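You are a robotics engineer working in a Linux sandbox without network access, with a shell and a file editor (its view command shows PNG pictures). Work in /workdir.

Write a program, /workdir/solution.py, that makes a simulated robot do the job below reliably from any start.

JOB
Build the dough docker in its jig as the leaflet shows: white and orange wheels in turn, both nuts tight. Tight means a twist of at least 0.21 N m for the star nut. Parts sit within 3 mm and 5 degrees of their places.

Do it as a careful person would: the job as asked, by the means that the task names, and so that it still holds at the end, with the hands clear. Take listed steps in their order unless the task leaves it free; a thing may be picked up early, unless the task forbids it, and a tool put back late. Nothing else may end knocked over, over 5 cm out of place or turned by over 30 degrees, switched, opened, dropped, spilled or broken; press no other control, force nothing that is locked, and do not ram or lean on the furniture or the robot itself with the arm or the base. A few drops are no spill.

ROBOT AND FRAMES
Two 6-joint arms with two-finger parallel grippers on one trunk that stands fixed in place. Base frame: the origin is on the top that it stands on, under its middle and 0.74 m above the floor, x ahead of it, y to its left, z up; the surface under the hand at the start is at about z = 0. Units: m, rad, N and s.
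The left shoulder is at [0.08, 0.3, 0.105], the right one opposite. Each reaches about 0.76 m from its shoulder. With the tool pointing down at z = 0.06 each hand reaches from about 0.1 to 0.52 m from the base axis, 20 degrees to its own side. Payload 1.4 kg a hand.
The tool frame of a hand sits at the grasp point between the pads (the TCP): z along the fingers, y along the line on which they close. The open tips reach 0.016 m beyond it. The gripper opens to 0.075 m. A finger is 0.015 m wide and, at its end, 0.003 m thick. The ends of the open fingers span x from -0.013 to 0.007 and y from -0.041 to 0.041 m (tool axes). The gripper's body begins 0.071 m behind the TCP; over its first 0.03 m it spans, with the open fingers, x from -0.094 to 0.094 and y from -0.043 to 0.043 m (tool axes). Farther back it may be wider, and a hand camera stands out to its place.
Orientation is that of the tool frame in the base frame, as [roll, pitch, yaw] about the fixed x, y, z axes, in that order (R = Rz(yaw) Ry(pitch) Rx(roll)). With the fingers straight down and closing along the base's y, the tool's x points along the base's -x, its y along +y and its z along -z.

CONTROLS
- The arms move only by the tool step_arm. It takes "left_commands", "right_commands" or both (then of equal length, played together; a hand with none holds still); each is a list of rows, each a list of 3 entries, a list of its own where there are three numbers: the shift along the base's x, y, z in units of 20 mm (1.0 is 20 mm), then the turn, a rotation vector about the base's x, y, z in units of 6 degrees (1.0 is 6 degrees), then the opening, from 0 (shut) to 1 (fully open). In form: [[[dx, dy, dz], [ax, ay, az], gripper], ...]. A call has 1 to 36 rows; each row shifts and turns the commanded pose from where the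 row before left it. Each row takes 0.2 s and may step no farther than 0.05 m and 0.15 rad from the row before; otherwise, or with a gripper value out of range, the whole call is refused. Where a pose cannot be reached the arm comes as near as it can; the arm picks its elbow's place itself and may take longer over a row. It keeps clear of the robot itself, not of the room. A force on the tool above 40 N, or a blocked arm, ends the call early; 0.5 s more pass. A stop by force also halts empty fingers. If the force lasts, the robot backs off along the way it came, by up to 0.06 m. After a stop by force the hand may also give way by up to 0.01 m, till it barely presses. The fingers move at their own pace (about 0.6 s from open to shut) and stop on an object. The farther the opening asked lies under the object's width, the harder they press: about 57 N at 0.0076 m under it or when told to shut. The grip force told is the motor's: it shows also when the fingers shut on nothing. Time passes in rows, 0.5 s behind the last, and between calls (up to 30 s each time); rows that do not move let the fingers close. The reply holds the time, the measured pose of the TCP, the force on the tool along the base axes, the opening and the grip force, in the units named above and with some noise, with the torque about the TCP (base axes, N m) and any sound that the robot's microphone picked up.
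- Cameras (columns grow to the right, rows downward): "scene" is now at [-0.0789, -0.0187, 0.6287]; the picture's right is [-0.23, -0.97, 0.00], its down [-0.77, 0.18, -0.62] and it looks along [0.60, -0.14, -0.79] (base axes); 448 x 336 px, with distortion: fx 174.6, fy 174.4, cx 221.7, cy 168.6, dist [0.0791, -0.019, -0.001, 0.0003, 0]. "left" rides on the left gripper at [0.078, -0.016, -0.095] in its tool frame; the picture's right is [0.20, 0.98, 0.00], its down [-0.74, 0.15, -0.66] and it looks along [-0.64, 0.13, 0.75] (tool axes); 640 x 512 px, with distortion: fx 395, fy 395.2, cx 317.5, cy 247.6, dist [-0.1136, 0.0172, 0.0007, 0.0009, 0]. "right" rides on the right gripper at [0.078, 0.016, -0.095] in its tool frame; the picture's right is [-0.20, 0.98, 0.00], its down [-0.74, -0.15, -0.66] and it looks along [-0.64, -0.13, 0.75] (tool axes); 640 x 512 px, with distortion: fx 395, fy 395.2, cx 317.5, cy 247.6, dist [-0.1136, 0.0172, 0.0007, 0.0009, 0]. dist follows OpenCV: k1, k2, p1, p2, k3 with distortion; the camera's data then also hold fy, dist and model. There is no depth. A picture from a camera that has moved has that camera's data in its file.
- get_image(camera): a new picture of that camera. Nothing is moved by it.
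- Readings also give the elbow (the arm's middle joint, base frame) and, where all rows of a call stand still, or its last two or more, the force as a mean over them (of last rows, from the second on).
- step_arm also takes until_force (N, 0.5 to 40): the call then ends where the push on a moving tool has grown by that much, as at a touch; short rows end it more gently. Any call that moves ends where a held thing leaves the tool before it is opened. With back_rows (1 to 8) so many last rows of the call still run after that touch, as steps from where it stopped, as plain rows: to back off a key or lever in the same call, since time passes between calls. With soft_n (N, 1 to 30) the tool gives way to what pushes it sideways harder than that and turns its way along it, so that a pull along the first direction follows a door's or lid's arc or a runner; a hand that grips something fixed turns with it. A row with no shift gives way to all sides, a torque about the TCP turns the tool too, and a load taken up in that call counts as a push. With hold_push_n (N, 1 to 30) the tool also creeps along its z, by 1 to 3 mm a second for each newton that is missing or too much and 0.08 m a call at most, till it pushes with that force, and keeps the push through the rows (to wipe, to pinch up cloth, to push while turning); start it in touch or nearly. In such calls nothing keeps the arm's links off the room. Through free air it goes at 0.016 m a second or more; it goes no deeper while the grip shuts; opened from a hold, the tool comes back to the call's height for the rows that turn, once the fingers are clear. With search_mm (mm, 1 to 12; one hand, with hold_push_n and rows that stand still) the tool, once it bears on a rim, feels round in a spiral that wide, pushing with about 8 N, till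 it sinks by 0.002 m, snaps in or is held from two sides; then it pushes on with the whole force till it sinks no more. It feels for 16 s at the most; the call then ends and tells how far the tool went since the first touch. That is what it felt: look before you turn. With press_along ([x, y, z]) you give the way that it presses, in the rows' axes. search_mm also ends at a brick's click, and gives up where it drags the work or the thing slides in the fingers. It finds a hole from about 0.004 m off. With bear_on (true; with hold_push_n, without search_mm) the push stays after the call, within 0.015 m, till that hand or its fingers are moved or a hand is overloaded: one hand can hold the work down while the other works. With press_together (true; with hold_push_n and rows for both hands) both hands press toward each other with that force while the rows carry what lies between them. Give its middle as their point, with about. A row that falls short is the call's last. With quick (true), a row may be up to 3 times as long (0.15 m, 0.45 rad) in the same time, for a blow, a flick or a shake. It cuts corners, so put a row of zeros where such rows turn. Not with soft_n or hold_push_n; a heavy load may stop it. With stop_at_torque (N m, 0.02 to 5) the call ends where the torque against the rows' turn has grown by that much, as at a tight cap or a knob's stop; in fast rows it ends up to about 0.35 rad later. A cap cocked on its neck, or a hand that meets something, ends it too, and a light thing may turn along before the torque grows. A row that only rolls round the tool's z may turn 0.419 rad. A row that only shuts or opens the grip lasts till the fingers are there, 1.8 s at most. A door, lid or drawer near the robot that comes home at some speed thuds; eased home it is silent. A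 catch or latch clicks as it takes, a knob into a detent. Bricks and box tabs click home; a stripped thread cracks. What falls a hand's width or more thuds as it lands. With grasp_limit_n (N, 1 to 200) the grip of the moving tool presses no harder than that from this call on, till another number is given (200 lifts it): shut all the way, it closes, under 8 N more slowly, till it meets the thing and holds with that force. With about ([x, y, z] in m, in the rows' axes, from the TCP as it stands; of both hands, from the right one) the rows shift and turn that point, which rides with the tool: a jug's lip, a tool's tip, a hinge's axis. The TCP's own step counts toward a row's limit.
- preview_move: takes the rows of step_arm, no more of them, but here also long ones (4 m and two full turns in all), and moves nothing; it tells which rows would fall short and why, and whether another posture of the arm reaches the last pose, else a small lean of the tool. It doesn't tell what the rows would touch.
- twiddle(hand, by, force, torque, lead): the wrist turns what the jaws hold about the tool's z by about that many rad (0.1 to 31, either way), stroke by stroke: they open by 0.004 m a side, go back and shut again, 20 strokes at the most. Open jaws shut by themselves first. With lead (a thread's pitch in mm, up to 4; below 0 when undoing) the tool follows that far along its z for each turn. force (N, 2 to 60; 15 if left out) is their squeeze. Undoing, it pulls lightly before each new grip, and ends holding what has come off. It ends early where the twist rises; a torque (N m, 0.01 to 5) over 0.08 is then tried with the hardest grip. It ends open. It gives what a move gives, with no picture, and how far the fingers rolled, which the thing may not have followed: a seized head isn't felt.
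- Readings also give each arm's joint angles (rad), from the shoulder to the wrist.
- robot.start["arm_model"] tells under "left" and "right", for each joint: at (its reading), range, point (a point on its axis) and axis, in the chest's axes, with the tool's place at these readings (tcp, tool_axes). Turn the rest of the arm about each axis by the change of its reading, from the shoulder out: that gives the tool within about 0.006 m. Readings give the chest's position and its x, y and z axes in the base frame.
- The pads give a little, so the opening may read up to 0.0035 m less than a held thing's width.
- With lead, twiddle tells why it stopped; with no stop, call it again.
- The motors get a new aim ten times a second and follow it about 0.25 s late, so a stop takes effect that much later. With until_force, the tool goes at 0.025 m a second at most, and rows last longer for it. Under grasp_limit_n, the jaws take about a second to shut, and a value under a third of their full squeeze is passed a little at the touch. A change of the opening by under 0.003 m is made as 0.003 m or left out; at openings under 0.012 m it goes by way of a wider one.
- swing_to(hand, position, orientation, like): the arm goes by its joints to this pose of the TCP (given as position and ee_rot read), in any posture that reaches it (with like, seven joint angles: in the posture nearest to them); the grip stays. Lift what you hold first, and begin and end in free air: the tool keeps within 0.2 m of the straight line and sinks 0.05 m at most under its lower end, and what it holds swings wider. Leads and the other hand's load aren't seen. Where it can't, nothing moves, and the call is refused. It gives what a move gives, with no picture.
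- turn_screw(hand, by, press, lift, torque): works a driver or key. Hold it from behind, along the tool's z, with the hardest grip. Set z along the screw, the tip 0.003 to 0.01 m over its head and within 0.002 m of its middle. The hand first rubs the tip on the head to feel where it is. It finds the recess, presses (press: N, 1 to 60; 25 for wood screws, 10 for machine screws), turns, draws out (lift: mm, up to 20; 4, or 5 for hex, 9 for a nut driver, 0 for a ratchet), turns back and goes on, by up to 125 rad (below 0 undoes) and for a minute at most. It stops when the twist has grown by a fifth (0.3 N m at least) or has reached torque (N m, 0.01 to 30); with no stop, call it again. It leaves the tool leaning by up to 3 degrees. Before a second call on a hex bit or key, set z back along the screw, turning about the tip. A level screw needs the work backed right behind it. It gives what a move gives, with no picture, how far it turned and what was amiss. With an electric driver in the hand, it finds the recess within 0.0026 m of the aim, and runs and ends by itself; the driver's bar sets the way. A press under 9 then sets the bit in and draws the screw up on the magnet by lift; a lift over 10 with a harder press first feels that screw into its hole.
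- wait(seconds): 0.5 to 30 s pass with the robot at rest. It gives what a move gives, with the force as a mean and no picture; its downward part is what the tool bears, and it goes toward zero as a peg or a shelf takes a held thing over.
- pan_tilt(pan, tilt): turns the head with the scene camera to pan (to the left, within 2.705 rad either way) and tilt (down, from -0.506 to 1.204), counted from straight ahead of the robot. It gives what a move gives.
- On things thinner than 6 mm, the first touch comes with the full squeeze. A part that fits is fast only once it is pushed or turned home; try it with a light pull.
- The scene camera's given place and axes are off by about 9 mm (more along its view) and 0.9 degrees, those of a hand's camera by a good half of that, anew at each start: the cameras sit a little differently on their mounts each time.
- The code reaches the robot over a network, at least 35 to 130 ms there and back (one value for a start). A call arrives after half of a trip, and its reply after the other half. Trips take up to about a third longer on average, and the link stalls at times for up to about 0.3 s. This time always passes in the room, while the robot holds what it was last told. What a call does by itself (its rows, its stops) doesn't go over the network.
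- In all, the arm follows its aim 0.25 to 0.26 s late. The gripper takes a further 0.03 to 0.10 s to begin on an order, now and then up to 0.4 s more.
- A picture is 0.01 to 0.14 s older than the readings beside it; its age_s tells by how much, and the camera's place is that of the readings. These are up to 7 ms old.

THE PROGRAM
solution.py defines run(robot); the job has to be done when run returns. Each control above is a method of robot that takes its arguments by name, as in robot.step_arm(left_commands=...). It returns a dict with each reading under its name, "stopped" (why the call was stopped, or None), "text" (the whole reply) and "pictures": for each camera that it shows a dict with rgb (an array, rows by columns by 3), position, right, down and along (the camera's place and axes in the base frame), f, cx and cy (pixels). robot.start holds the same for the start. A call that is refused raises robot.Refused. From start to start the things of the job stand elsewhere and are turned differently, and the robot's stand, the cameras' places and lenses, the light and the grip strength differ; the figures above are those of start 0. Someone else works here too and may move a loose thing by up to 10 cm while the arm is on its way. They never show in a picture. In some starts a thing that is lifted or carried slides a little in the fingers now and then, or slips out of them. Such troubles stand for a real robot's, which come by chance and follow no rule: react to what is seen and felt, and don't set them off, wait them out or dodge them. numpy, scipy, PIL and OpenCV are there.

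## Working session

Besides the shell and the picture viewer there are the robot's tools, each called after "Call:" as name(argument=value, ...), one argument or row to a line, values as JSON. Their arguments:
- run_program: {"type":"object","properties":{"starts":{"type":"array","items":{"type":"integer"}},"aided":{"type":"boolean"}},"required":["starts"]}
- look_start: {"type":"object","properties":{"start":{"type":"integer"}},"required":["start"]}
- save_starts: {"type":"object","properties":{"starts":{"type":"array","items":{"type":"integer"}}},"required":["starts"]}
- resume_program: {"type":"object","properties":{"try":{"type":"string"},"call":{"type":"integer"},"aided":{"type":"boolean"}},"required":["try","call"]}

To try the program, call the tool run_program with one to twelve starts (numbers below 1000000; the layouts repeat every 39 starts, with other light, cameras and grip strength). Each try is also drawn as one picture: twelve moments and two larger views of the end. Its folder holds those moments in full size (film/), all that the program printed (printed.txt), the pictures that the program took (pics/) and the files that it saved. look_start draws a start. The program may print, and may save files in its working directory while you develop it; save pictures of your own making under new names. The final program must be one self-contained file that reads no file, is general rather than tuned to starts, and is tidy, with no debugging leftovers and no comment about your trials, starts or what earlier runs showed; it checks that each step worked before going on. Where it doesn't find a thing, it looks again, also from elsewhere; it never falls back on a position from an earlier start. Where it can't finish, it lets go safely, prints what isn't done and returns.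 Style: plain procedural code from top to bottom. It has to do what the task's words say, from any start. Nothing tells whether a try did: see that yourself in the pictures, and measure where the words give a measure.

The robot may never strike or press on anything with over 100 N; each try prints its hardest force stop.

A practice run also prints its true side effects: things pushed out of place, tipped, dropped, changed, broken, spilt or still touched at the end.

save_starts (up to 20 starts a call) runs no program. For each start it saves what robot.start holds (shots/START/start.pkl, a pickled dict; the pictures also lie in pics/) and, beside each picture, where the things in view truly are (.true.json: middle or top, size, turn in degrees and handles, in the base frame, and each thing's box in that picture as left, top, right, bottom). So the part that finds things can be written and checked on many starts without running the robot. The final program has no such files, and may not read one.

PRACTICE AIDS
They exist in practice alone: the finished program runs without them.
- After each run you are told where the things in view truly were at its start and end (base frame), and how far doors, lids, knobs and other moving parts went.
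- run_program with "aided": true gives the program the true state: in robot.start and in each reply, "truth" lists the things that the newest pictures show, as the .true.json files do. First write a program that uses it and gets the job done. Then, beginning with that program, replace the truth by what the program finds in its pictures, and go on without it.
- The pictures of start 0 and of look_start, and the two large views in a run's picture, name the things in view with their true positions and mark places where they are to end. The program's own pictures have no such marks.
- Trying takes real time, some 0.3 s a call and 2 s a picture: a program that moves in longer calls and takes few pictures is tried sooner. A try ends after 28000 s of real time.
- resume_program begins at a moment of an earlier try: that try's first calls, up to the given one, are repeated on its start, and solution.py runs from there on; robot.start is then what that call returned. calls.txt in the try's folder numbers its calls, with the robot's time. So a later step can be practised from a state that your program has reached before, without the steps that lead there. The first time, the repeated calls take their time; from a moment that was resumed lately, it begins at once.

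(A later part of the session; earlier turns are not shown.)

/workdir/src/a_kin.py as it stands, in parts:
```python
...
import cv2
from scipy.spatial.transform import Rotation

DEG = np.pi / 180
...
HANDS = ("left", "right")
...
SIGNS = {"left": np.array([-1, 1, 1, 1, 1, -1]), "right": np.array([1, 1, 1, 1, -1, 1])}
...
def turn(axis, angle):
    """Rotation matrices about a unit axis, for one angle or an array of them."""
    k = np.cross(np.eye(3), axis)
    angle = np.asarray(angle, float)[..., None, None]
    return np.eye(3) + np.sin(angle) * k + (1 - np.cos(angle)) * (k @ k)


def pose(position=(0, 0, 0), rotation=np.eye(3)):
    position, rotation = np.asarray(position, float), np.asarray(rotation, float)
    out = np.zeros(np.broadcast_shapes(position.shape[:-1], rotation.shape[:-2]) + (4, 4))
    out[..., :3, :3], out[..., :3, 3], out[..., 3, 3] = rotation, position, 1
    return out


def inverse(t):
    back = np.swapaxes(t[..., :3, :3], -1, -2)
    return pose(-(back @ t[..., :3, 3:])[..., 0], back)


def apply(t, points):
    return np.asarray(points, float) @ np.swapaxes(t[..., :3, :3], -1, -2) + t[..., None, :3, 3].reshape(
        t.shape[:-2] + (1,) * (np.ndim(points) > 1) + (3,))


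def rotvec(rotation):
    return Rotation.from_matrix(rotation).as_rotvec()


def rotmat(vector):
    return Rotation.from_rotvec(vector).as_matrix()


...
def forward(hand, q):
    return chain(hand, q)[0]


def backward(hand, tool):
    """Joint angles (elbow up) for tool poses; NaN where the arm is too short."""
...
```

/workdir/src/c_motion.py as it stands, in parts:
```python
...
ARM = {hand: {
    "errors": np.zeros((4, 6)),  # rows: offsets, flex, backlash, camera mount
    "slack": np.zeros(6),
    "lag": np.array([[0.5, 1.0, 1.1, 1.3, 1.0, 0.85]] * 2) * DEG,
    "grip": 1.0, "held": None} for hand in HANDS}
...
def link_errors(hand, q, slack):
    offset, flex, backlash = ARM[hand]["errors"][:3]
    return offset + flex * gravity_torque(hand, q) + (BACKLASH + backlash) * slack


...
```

View /workdir/dev/m.png

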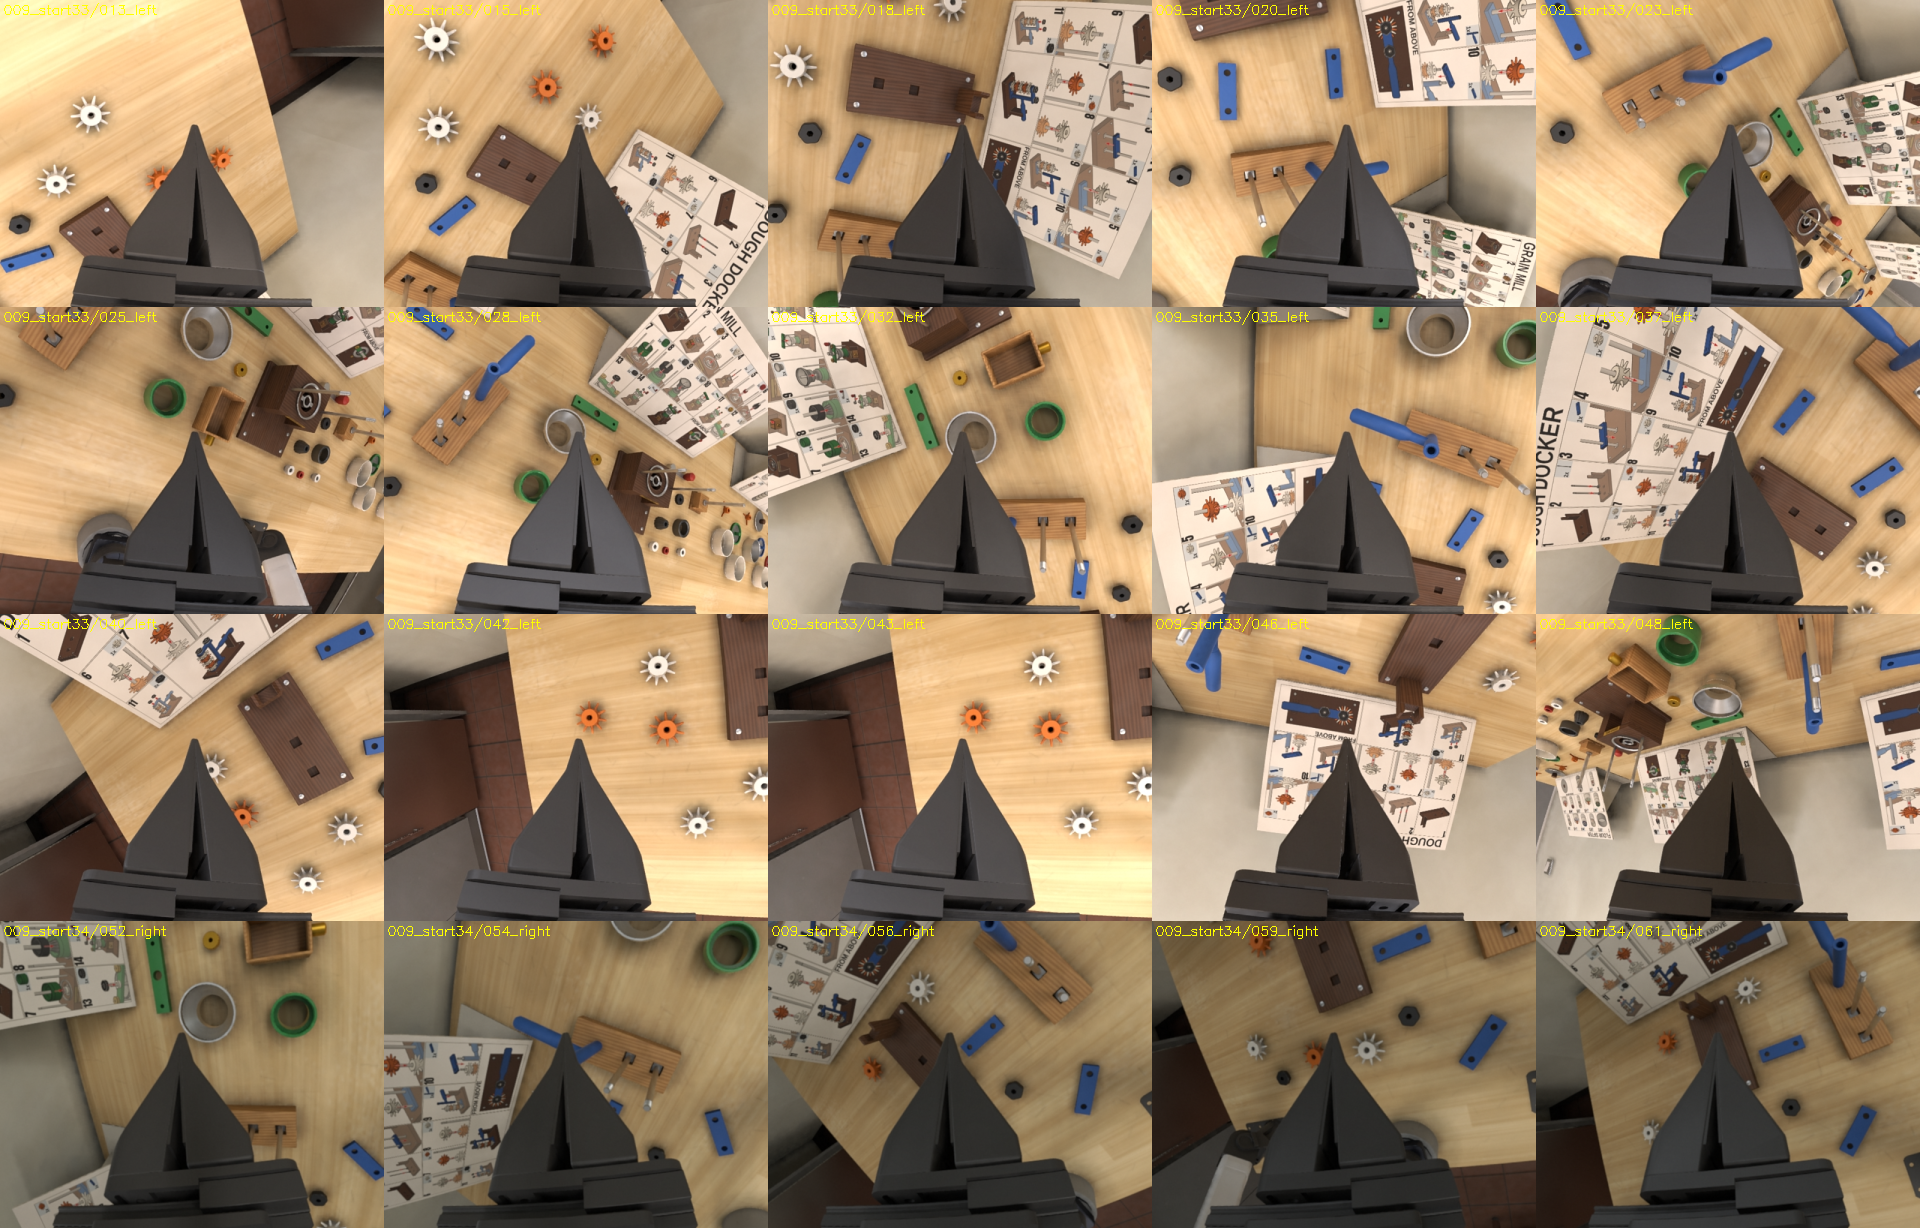

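```bash
cd /workdir
sed -i 's/^from scipy.spatial.transform import Rotation/from scipy.spatial import ConvexHull\nfrom scipy.spatial.transform import Rotation/' src/a_kin.py
cat > src/b_shapes.py <<'EOF'


# ---------------------------------------------------------------- shapes of the things
# A shape is a union of convex solids, each given by its corners in millimetres. It holds their
# planes, points along their edges (for fitting to pictures) and points on their skin.

def box(xs, ys, zs):
    return np.array([(x, y, z) for x in xs for y in ys for z in zs], float)


def lathe(*profile, sides=24):
    """Corners of a round solid about z from (radius, height) pairs."""
    angle = np.arange(sides) * 2 * np.pi / sides
    around = np.c_[np.cos(angle), np.sin(angle), 0 * angle] * (1 + 3.6 / sides ** 2)
    return np.vstack([radius * around + height * Z for radius, height in profile])


def along_x(corners, height):
    return corners[:, [2, 0, 1]] + height * Z


def edge_points(a, b, normal, other_normal, spacing):
    """Rows of point, direction, both face normals and whether the edge is sharp."""
    length = np.linalg.norm(b - a)
    n = max(1, round(length / spacing))
    return [np.r_[a + (b - a) * (i + 0.5) / n, (b - a) / length, normal, other_normal, abs(normal @ other_normal) < 0.5]
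            for i in range(n)]


def shape(*solids, holes=(), spacing=3.0):
    """`holes` are the outlines of openings in faces that look up."""
    planes, edges, skin = [], [], []
    for corners in solids:
        hull = ConvexHull(corners)
        planes.append(np.unique(hull.equations.round(6), axis=0))
        for face, (triangle, neighbours) in enumerate(zip(corners[hull.simplices], hull.neighbors)):
            normal = hull.equations[face, :3]
            for k, other in enumerate(neighbours):
                if other > face and normal @ hull.equations[other, :3] < 0.9999:
                    edges += edge_points(*np.delete(triangle, k, 0), normal, hull.equations[other, :3], spacing)
            n = int(np.ptp(triangle, axis=0).max() / 3) + 1
            i, j = np.tril_indices(n + 1)
            skin.append(np.c_[n - i, i - j, j] @ triangle / n)
    for outline in holes:
        for a, b in zip(outline, np.roll(outline, 1, 0)):
            edges += edge_points(a, b, Z, Z, 3.0)
            edges[-1][12] = 1
    edges, skin = np.array(edges), np.vstack(skin)
    edges[:, 12] += (edges[:, 6:9] == edges[:, 9:12]).all(1)
    skin = skin[np.unique((skin / 3).round(), axis=0, return_index=True)[1]]
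    edges[:, :3] /= 1000
    return {"planes": np.vstack(planes) * [1, 1, 1, 0.001], "starts": np.cumsum([0] + [len(p) for p in planes[:-1]]),
            "edges": edges, "skin": skin / 1000, "corners": np.vstack(solids) / 1000}


def square(x, z, side=15.2):
    return np.array([[-1, -1, 0], [1, -1, 0], [1, 1, 0], [-1, 1, 0]]) * side / 2 + [x, 0, z]


def finger(side):
    """One finger in the tool frame, with its pad in the plane y = 0."""
    levels = [(16, 6, -5, 2.5), (-1.5, 6, -20, 5.5), (-12, 6, -27, 7.5), (-37, 6, -44, 19), (-50, 6, -66, 25),
              (-68, 6, -85, 25)]
    cuts = [box((near, far), (0, side * thick), [z]) for z, near, far, thick in levels]
    return shape(np.vstack(cuts[:3]), np.vstack(cuts[2:4]), np.vstack(cuts[3:]))


STAR = np.arange(36) * 10 * DEG
SHAPES = {
    "jig": shape(box((-98.3, 98.3), (-47.9, 47.9), (0, 17.6)), box((73, 88.3), (-19.8, 19.8), (17, 68)),
                 box((73, 88.3), (-19.8, -11), (67, 90)), box((73, 88.3), (11, 19.8), (67, 90)),
                 holes=[square(x, 17.6) for x in (-58.5, -3.5)]
                 + [lathe((3.9, 19), sides=10) + [x, y, 0] for x in (-85.5, 85.5) for y in (-36.1, 36.1)], spacing=5),
    "rack": shape(box((-85, 85), (-34, 34), (0, 21)), spacing=5),
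    "bolt": shape(box((-7, 7), (-7, 7), (0, 6)), lathe((4, 5), (4, 147.5), (2.5, 150), sides=16)),
    "side arm": shape(box((-40.8, 40.8), (-11.85, 11.85), (0, 8)),
                      holes=[lathe((4.7, 8), sides=12) + [x, 0, 0] for x in (-27.5, 27.5)]),
    "wheel": shape(lathe((14.9, 0), (14.9, 22)),
                   *[along_x(lathe((2.6, 14), (1.35, 28.3), sides=8), 11) @ turn(Z, i * 36 * DEG).T for i in range(10)],
                   holes=[lathe((4.45, 21), sides=12)]),
    "handle": shape(lathe((9, 0), (9, 112)), along_x(lathe((7, 8), (7, 30), sides=16), 56),
                    along_x(lathe((7, 29), (11, 42), (11, 117), (7, 121), sides=16), 56),
                    holes=[lathe((4.8, 112), sides=12)]),
    "nut": shape(np.vstack([np.c_[np.cos(STAR), np.sin(STAR), 0 * STAR] * (15.25 - 0.66 * np.cos(6 * STAR))[:, None]
                            + z * Z for z in (6, 16)]), lathe((8, 0), (8, 7), sides=12),
                 holes=[lathe((3.2, 16), sides=10)]),
}
FINGERS = {side: finger(side) for side in (-1, 1)}
PALM = shape(box((-94, 10), (-50, 50), (-100, -67)), spacing=8)


def gripper(width):
    """The gripper's shapes with their poses in the tool frame."""
    return [(FINGERS[side], pose(side * width / 2 * Y)) for side in (-1, 1)] + [(PALM, np.eye(4))]


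def distance_to(model, points):
    """Signed distance (a slight underestimate near corners) of points given in the shape's frame."""
    heights = points @ model["planes"][:, :3].T + model["planes"][:, 3]
    return np.maximum.reduceat(heights, model["starts"], -1).min(-1)


def hidden(model, eye, points, margin):
    """Which points the shape, grown by the margin, hides from the eye."""
    at_eye = model["planes"][:, :3] @ eye + model["planes"][:, 3] - margin
    at_point = points @ model["planes"][:, :3].T + model["planes"][:, 3] - margin
    crossing = at_eye / (at_eye - at_point + 1e-12)
    enter = np.where(at_eye > 0, np.where(at_point > 0, 2, crossing), 0)
    leave = np.where((at_eye <= 0) & (at_point > 0), crossing, 1)
    return (np.maximum.reduceat(enter, model["starts"], 1) < np.minimum.reduceat(leave, model["starts"], 1)).any(1)
EOF
cat > src/d_vision.py <<'EOF'


# ---------------------------------------------------------------- seeing

MOUNT = {hand: pose([0.0779, -0.0161 * side, -0.0950], turn(Z, 11.7 * side * DEG) @ turn(Y, 0) @ Rotation.from_matrix(
    turn(Z, -11.7 * side * DEG) @ np.array([[0.2029 * side, -0.7385, -0.643], [0.9792, 0.1531 * side, 0.1332 * side],
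                                            [0, -0.6566, 0.7542]])).as_matrix()) for hand, side in zip(HANDS, (1, -1))}
# Colours relative to the table's, as logarithms of red / green, green / blue and green.
COLOURS = {"table": [(0, 0, 0.2), (0, 0, -0.1), (0, 0.05, -0.45)], "white": [(-0.16, -0.3, 0.15), (-0.14, -0.26, -0.25)],
           "orange": [(0.5, 0.5, -0.5)], "blue": [(-0.75, -0.85, -0.65)], "black": [(-0.17, -0.3, -1.15)],
           "brown": [(0.1, -0.17, -0.9)], "wood": [(0.14, 0.1, -0.3)]}


def nudged(t, step):
    """A pose shifted and turned in its own axes by the six numbers of `step`."""
    return t @ pose(step[:3], rotmat(step[3:]))


def difference(t, other):
    between = inverse(t) @ other
    return np.concatenate([between[..., :3, 3], rotvec(between[..., :3, :3])], -1)


def mount(hand):
    return nudged(MOUNT[hand], ARM[hand]["errors"][3])


def place_view(view):
    hand = view["hand"]
    view["tool"] = forward(hand, view["motors"] + link_errors(hand, view["motors"], view["slack"]))
    view["camera"] = view["tool"] @ mount(hand)


def to_pixels(view, points):
    """Pixels of points given in the base frame; far outside the picture if they are out of sight."""
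    local = apply(inverse(view["camera"]), points)
    depth = np.maximum(local[:, 2], 1e-4)
    x, y = local[:, 0] / depth, local[:, 1] / depth
    r = np.minimum(x * x + y * y, 3)
    k1, k2, p1, p2 = view["dist"][:4]
    scale = 1 + k1 * r + k2 * r * r
    return np.c_[x * scale + 2 * p1 * x * y + p2 * (r + 2 * x * x),
                 y * scale + p1 * (r + 2 * y * y) + 2 * p2 * x * y] * view["lens"][[0, 1], [0, 1]] + view["lens"][:2, 2]


def on_level(view, pixels, height):
    """Where the rays through pixels meet a level plane; NaN above the horizon."""
    flat = cv2.undistortPoints(np.array(pixels, float).reshape(-1, 1, 2), view["lens"], view["dist"])[:, 0]
    rays = np.c_[flat, np.ones(len(flat))] @ view["camera"][:3, :3].T
    reach = (height - view["camera"][2, 3]) / rays[:, 2]
    return view["camera"][:3, 3] + rays * np.where(reach > 0, reach, np.nan)[:, None]


def in_picture(pixels, border=4):
    return ((pixels > border) & (pixels < np.array([639, 511]) - border)).all(1)


def make_view(hand, picture):
    arm = ARM[hand]
    camera = pose(picture["position"], Rotation.from_matrix(
        np.array([picture["right"], picture["down"], picture["along"]]).T).as_matrix())
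    view = {"hand": hand, "motors": backward(hand, camera @ inverse(MOUNT[hand])), "slack": arm["slack"].copy(),
            "width": arm["width"], "dist": np.array(picture["dist"], float), "sightings": [],
            "lens": np.array([[picture["f"], 0, picture["cx"]], [0, picture["fy"], picture["cy"]], [0, 0, 1]])}
    place_view(view)
    rgb = cv2.GaussianBlur(np.asarray(picture["rgb"], np.float32), (0, 0), 0.7) + 3
    smooth = np.log(cv2.GaussianBlur(rgb, (0, 0), 0.9))
    tones = np.dstack([smooth[..., 0] - smooth[..., 1], smooth[..., 1] - smooth[..., 2], smooth[..., 1]])
    sample = tones[::4, ::4].reshape(-1, 3)
    woody = sample[(sample[:, 0] + sample[:, 1] > 0.3) & (sample[:, 1] > 0.18) & (sample[:, 1] < 0.75)]
    woody = woody[woody[:, 2] >= np.median(woody[:, 2]) - 0.15] if len(woody) else woody
    if len(woody) > 2500 or "table" not in arm:
        arm["table"] = np.median(woody if len(woody) else sample, axis=0)
    tones = (tones - arm["table"]).astype(np.float32)
    gaps = [np.min([((tones - np.float32(c)) ** 2) @ np.float32([1, 1, 0.12]) for c in shades], axis=0)
            for shades in COLOURS.values()]
    view["colours"], view["tones"] = np.argmin(gaps, axis=0), tones
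    view["image"] = np.sqrt(rgb / np.float32(np.exp(arm["table"][2])))
    return view


def unhidden(view, model, where, points, blockers):
    """Which points of a shape at a pose are in sight of the camera."""
    eye = view["camera"][:3, 3]
    world = apply(where, points)
    keep = in_picture(to_pixels(view, world))
    own = [(part, view["tool"] @ place) for part, place in gripper(view["width"])]
    for other, place in [(model, where)] + own + list(blockers):
        back = inverse(place)
        margin = -0.0003 if other is model and np.allclose(place, where, atol=0.02) else 0.0012
        keep[keep] = ~hidden(other, apply(back, eye), apply(back, world[keep]), margin)
    return keep


def visible_edges(view, model, where, blockers):
    edges = model["edges"]
    rays = apply(inverse(where), view["camera"][:3, 3]) - edges[:, :3]
    rays /= np.linalg.norm(rays, axis=1)[:, None]
    one, other = (rays * edges[:, 6:9]).sum(1), (rays * edges[:, 9:12]).sum(1)
    drawn = (one * other < 0) | (edges[:, 12] > 0) & (np.minimum(one, other) > 0.2)
    edges = edges[drawn & (np.abs((rays * edges[:, 3:6]).sum(1)) < 0.95)]
    return edges[unhidden(view, model, where, edges[:, :3], blockers)]


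def edge_pixels(view, where, edges):
    pixels = to_pixels(view, apply(where, edges[:, :3]))
    along = to_pixels(view, apply(where, edges[:, :3] + 1e-4 * edges[:, 3:6])) - pixels
    return pixels, along[:, ::-1] * [-1, 1] / np.linalg.norm(along, axis=1)[:, None]


def nearest_edges(view, pixels, normals, reach):
    """Offset along each normal to the likeliest edge in the picture, and that edge's clearness (0 to 1)."""
    offsets = np.arange(-np.ceil(2 * reach) - 1, np.ceil(2 * reach) + 1.1, 0.5)
    line = pixels[:, None] + offsets[:, None] * normals[:, None]
    profile = sum(cv2.remap(view["image"], (line + side * normals[:, None, ::-1] * [-1, 1]).astype(np.float32), None,
                            cv2.INTER_LINEAR, borderMode=cv2.BORDER_REPLICATE) for side in (-1, 0, 1)) / 3
    slope = np.linalg.norm(profile[:, 2:] - profile[:, :-2], axis=2)
    left, middle, right = slope[:, :-2], slope[:, 1:-1], slope[:, 2:]
    peak = offsets[2:-2] + 0.25 * (left - right) / np.minimum(left - 2 * middle + right, -1e-9)
    clear = np.where((middle >= left) & (middle >= right), middle ** 2 / (middle ** 2 + 0.035 ** 2), 0)
    pick = np.arange(len(pixels)), (clear * np.sqrt(middle) * np.exp(-0.5 * (peak / reach) ** 2)).argmax(1)
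    return np.where(clear[pick] > 0, peak[pick], 0), clear[pick]


def refine(view, model, where, expected, spread, blockers=(), reach=3.0):
    """Fits a shape's edges to the picture. `spread` tells how far it may lie from the expected pose."""
    for reach in np.geomspace(reach, 0.9, 7):
        edges = visible_edges(view, model, where, blockers)
        if len(edges) < 12:
            return None
        pixels, normals = edge_pixels(view, where, edges)
        offsets, clear = nearest_edges(view, pixels, normals, reach)
        moves = [np.tile(axis, (len(edges), 1)) for axis in np.eye(3)] + [np.cross(a, edges[:, :3]) for a in np.eye(3)]
        slopes = np.array([((to_pixels(view, apply(where, edges[:, :3] + 1e-5 * move)) - pixels) * normals).sum(1)
                           for move in moves]).T / 1e-5
        trust = clear * np.where(edges[:, 2] < 0.0005, 0.15, 1) / 0.7 ** 2
        step = np.zeros(6)
        for _ in range(3):
            weights = trust / (1 + ((offsets - slopes @ step) / (0.7 * reach)) ** 2) ** 2
            information, pull = slopes.T @ (slopes * weights[:, None]), slopes.T @ (weights * offsets)
            step = np.linalg.solve(information + np.diag(spread ** -2.0), pull + difference(where, expected) / spread ** 2)
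        where = nudged(where, step)
    misses = offsets - slopes @ step
    return {"pose": where, "information": information, "pull": pull - information @ step, "count": len(edges),
            "score": np.mean(clear * (np.abs(misses) < 1.0)), "debug": (pixels, normals, misses, clear, edges)}


def edge_maps(view):
    """How clear an edge there is near each pixel, for eight directions of its normal."""
    if "edge maps" not in view:
        image = cv2.GaussianBlur(view["image"], (0, 0), 1.0)
        dx, dy = (cv2.Sobel(image, -1, *order) / 8 for order in ((1, 0), (0, 1)))
        xx, xy, yy = (dx * dx).sum(2), (dx * dy).sum(2), (dy * dy).sum(2)
        maps = []
        for angle in np.arange(8) * np.pi / 8:
            c, s = np.cos(angle, dtype=np.float32), np.sin(angle, dtype=np.float32)
            across = c * c * xx + 2 * c * s * xy + s * s * yy
            maps.append(np.maximum(3 * across - 2 * (xx + yy), 0) / (xx + yy + np.float32(0.02 ** 2)))
        view["edge maps"] = np.array(maps)
    return view["edge maps"]


def colour_map(view, colour):
    return (view["colours"] == list(COLOURS).index(colour)).astype(np.float32)


def colour_share(view, model, where, colour, blockers=()):
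    points = model["skin"][unhidden(view, model, where, model["skin"], blockers)]
    u, v = to_pixels(view, apply(where, points)).round().astype(int).T
    return colour_map(view, colour)[v, u].mean() if len(u) else 0.0


def search(view, model, guess, radius, yaws=(0,), colour=None, blockers=()):
    """The pose near a guess, shifted level and turned about the vertical, that matches the picture best."""
    centre = apply(guess, model["skin"].mean(0))
    spot = to_pixels(view, centre[None])
    reach = int(min(radius * view["lens"][0, 0] / np.linalg.norm(centre - view["camera"][:3, 3]), 70)) + 1
    maps = edge_maps(view)
    if colour:
        maps = maps * (0.3 + 0.7 * cv2.dilate(colour_map(view, colour), np.ones((5, 5))))
    maps = np.pad(maps, ((0, 0), (reach, reach), (reach, reach)))
    best = (0, None)
    for yaw in yaws:
        where = pose(centre) @ pose(rotation=turn(Z, yaw)) @ pose(-centre) @ guess
        edges = visible_edges(view, model, where, blockers)
        if len(edges) < 12:
            continue
        pixels, normals = edge_pixels(view, where, edges[::1 + len(edges) // 150])
        bins = np.round(np.arctan2(normals[:, 1], normals[:, 0]) * 8 / np.pi).astype(int) % 8
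        votes = sum(maps[b, v:v + 2 * reach + 1, u:u + 2 * reach + 1] for b, (u, v) in zip(bins, pixels.round().astype(int)))
        votes = cv2.GaussianBlur(votes, (0, 0), 0.8) / (len(pixels) + 10)
        _, score, _, shift = cv2.minMaxLoc(votes)
        if score > best[0]:
            rays = on_level(view, np.vstack([spot, spot + shift - reach]), centre[2] - view["camera"][2, 3] * 0 )
            best = (score, pose(rays[1] - rays[0]) @ where)
    return best[1] if best[1] is not None and np.isfinite(best[1]).all() else None
EOF
cat > dev/ld.py <<'EOF'
import sys,pickle,time,glob
for f in ('a_kin','b_shapes','c_motion','d_vision','e_calib'):
    try: exec(compile(open(f'/workdir/src/{f}.py').read(),f,'exec'))
    except FileNotFoundError: pass
np.set_printoptions(precision=2,suppress=True,linewidth=200)
def views(run):
    V=[]
    for h in HANDS: ARM[h].pop('table',None); ARM[h]['errors'][:]=0
    for l in pickle.load(open(f'/workdir/runs/{run}/log.pkl','rb')):
        a=ARM[l['hand']]; a['slack']=l['slack']; a['width']=l['width']; v=make_view(l['hand'],l['pic']); v['log']=l; V.append(v)
    return V
def wr(n,im): cv2.imwrite(n,np.ascontiguousarray(im[:,:,::-1]))
def grid(ims,c):
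    ims=list(ims)
    while len(ims)%c: ims.append(np.zeros_like(ims[0]))
    return np.vstack([np.hstack(ims[i:i+c]) for i in range(0,len(ims),c)])
def overlay(rgb,fits,s=2):
    im=cv2.resize(rgb,None,fx=s,fy=s,interpolation=cv2.INTER_CUBIC)
    for f in fits:
        for u,n,d,c,e in zip(*f['debug']):
            p=tuple(((u+0.5)*s-0.5).round().astype(int)); cv2.circle(im,p,int(s>2),(0,255,0) if abs(d)<0.7 and c>0.4 else (255,0,0) if c>0.4 else (255,255,0),-1) if s>2 else cv2.rectangle(im,p,(p[0]+1,p[1]+1),(0,255,0) if abs(d)<0.7 and c>0.4 else (255,0,0) if c>0.4 else (255,255,0),-1)
    return im
PAL=np.array([(200,200,120),(255,255,255),(255,120,0),(0,60,255),(0,0,0),(120,50,50),(180,130,40)],np.uint8)
EOF
cat > dev/t3.py <<'EOF'
exec(open('dev/ld.py').read())
print(MOUNT['left'],MOUNT['right'],{k:(len(s['edges']),len(s['skin']),len(s['planes'])) for k,s in SHAPES.items()})
ims=[]
for r in ('33','0','34','5'):
    t=time.time(); V=views('009_start'+r); print(time.time()-t,len(V),[ARM[h]['table'] for h in HANDS])
    a=[v for v in V if v['log']['tag']=='again'][0]; b=V[[v is a for v in V].index(True)-1]; print((a['motors']-b['motors'])/DEG*10, np.std([v['motors']-v['log']['motors'] for v in V],0)/DEG*10)
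    for i in (4,6,10,-7): ims.append(cv2.resize(np.vstack([V[i]['log']['pic']['rgb'][:400],PAL[V[i]['colours']][:400]]),None,fx=0.5,fy=0.5,interpolation=cv2.INTER_AREA))
wr('dev/m.png',grid(ims,6))
EOF
python3 dev/t3.py
```

```text
[[ 0.2  -0.74 -0.64  0.08]
 [ 0.98  0.15  0.13 -0.02]
 [ 0.   -0.66  0.75 -0.1 ]
 [ 0.    0.    0.    1.  ]] [[-0.2  -0.74 -0.64  0.08]
 [ 0.98 -0.15 -0.13  0.02]
 [-0.   -0.66  0.75 -0.1 ]
 [ 0.    0.    0.    1.  ]] {'jig': (492, 6364, 24), 'rack': (208, 3558, 6), 'bolt': (880, 451, 40), 'side arm': (176, 666, 6), 'wheel': (788, 648, 126), 'handle': (1668, 1982, 94), 'nut': (220, 340, 46)}
0.8407144546508789 28 [array([0.21, 0.35, 5.07], dtype=float32), array([0.16, 0.33, 5.09], dtype=float32)]
[-0.   -0.02  0.02 -0.    0.03 -0.03] [0.48 0.84 1.6  1.25 0.5  0.71]
0.862978458404541 28 [array([0.06, 0.26, 5.01], dtype=float32), array([0.1 , 0.28, 4.96], dtype=float32)]
[-0.    0.01 -0.02  0.06 -0.02 -0.02] [0.7  0.78 1.7  1.12 0.51 0.7 ]
0.6368212699890137 28 [array([0.18, 0.35, 5.04], dtype=float32), array([0.18, 0.35, 4.76], dtype=float32)]
[ 0.16 -0.07  0.08  0.06 -0.07  0.16] [0.55 1.04 2.18 1.27 0.43 1.  ]
0.6375274658203125 28 [array([0.17, 0.32, 5.1 ], dtype=float32), array([0.14, 0.31, 5.14], dtype=float32)]
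[ 0.   -0.02  0.06 -0.05 -0.06 -0.02] [0.43 1.   2.09 1.28 0.7  0.68]
```

View /workdir/dev/m.png

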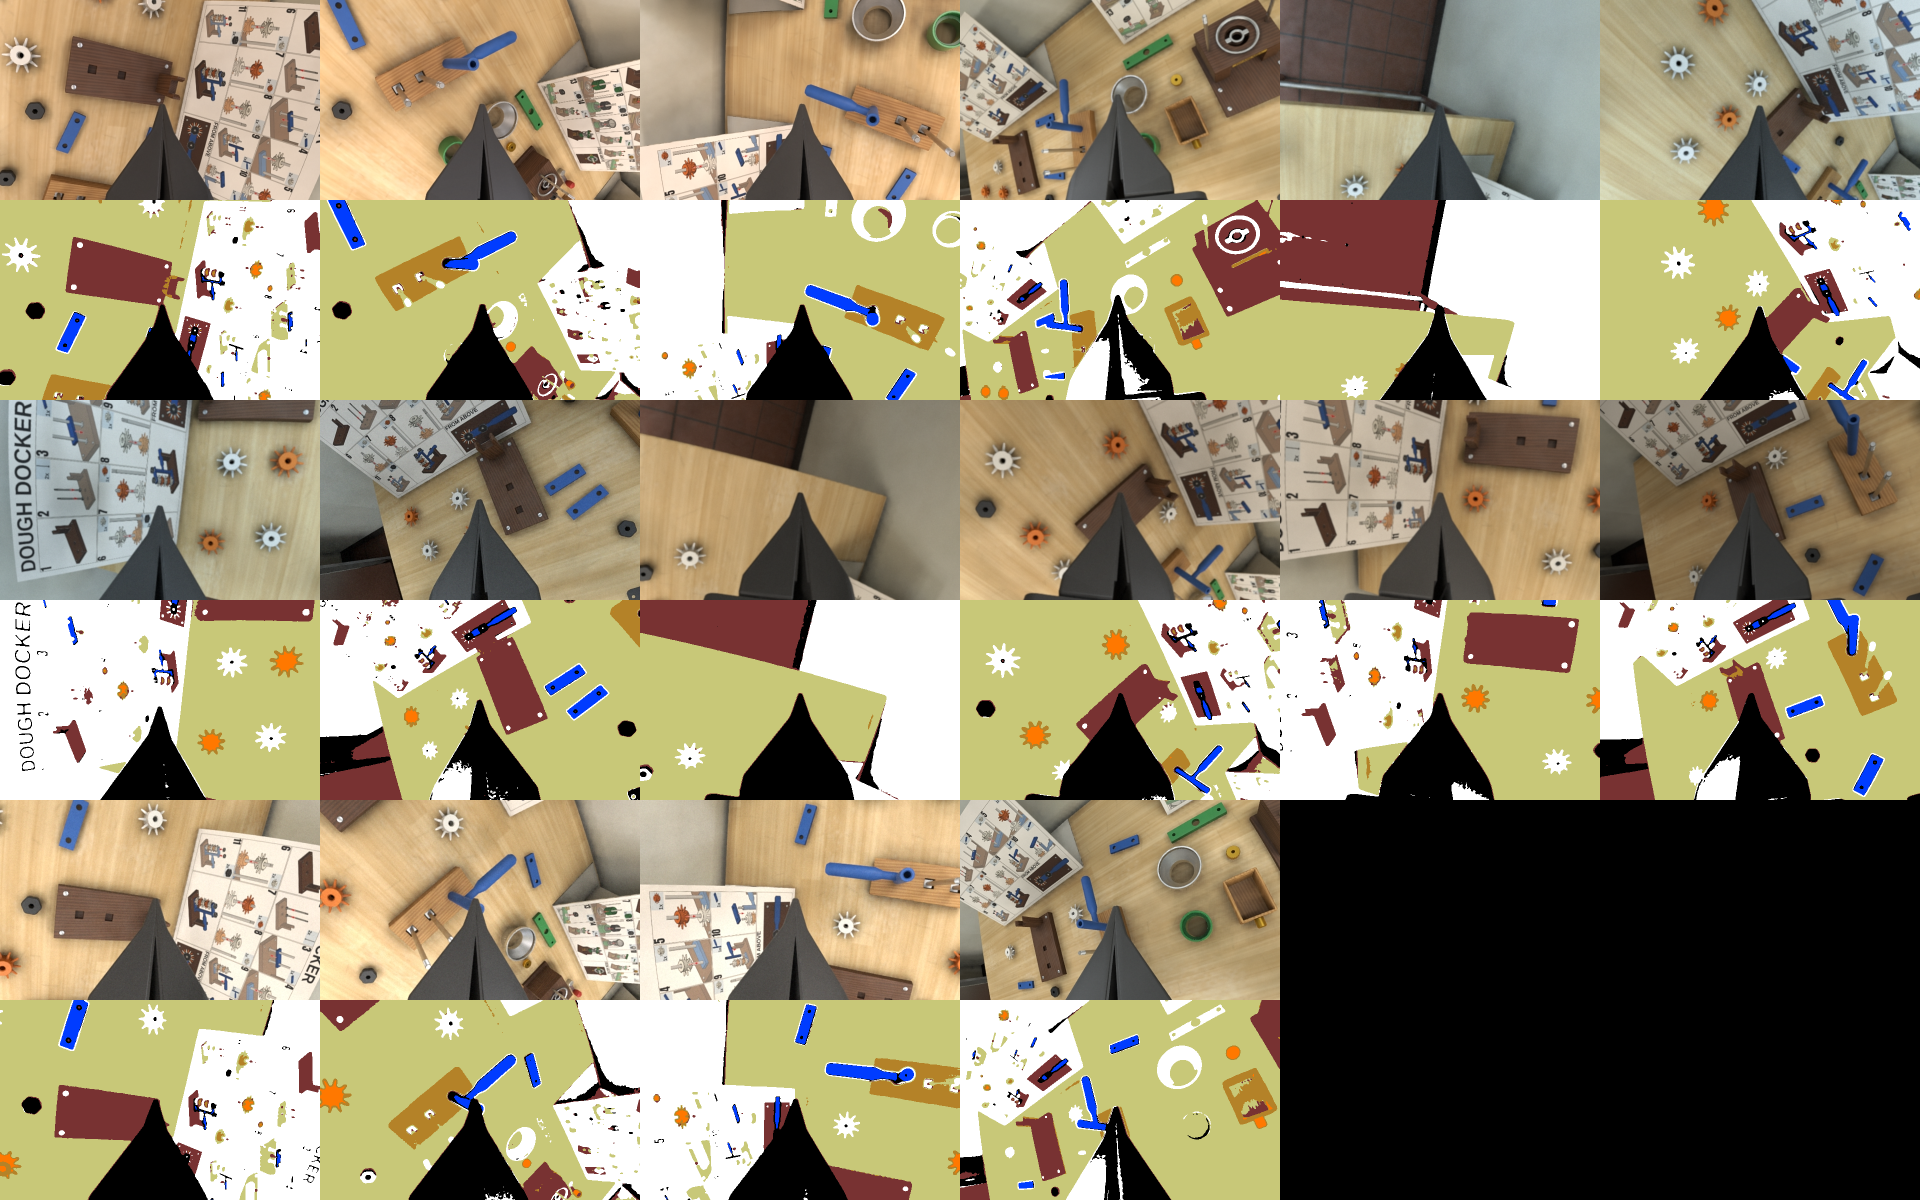

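```bash
cd /workdir; cat > dev/t4.py <<'EOF'
exec(open('dev/ld.py').read())
np.set_printoptions(precision=5)
for h in HANDS:
    D=[]
    for r in ('33','0','34','5'):
        for l in pickle.load(open(f'runs/009_start{r}/log.pkl','rb')):
            if l['hand']!=h: continue
            p=l['pic']; C=pose(p['position'],Rotation.from_matrix(np.array([p['right'],p['down'],p['along']]).T).as_matrix())
            M=inverse(forward(h,l['motors']))@C; D.append(np.r_[M[:3,3],Rotation.from_matrix(M[:3,:3]).as_euler('xyz')/DEG])
        print(np.mean(D[-11:],0))
    print(h,np.mean(D,0),np.std(D,0))
d=pickle.load(open('shots/3/start.pkl','rb'))
for h in HANDS:
    m=d['arm_model'][h]; q=SIGNS[h]*(np.delete(m['at'],2)-[0,0,np.pi/2,0,np.pi/2,0]); T=forward(h,q)
    print((inverse(T)@pose(np.array(m['tcp'])+[0,0,0.105],np.array(m['tool_axes']).T))[:3])
    p=d['pictures'][h]; C=pose(p['position'],Rotation.from_matrix(np.array([p['right'],p['down'],p['along']]).T).as_matrix()); M=inverse(T)@C; print(M[:3,3],Rotation.from_matrix(M[:3,:3]).as_euler('xyz')/DEG)
EOF
python3 dev/t4.py
```

```text
[  0.07775  -0.01622  -0.09471 -41.04164   0.04052  78.3119 ]
[  0.07775  -0.016    -0.0946  -41.05215  -0.01126  78.34063]
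[  0.07771  -0.01612  -0.09454 -41.05086   0.03244  78.38026]
[  0.07774  -0.01612  -0.09482 -40.99265  -0.00048  78.25652]
left [  0.07774  -0.01617  -0.09464 -41.03965   0.01518  78.3193 ] [0.00018 0.00022 0.00023 0.05494 0.04556 0.05308]
[  0.078     0.01613  -0.09518 -41.00693  -0.0044  101.69535]
[  0.0779    0.01628  -0.09531 -41.03858   0.01077 101.73275]
[  0.07805   0.01613  -0.0952  -41.04213   0.01884 101.73724]
[  0.07791   0.0161   -0.09513 -41.03675   0.01528 101.66807]
right [  0.07795   0.01616  -0.09523 -41.03282   0.013   101.71094] [0.00034 0.0004  0.00023 0.05266 0.05322 0.04596]
[[ 1.00003 -0.00004  0.00007  0.00004]
 [ 0.0001   1.00002  0.00008 -0.00003]
 [-0.00013 -0.00001  1.      -0.00005]]
[ 0.07805 -0.0161  -0.09459] [-41.02371   0.03804  78.34678]
[[ 0.99996  0.00012  0.00003 -0.00004]
 [-0.00009  1.00005  0.00005  0.00005]
 [ 0.00004 -0.00008  1.      -0.00005]]
[ 0.07732  0.01639 -0.09551] [-41.00521   0.00883 101.74909]
```

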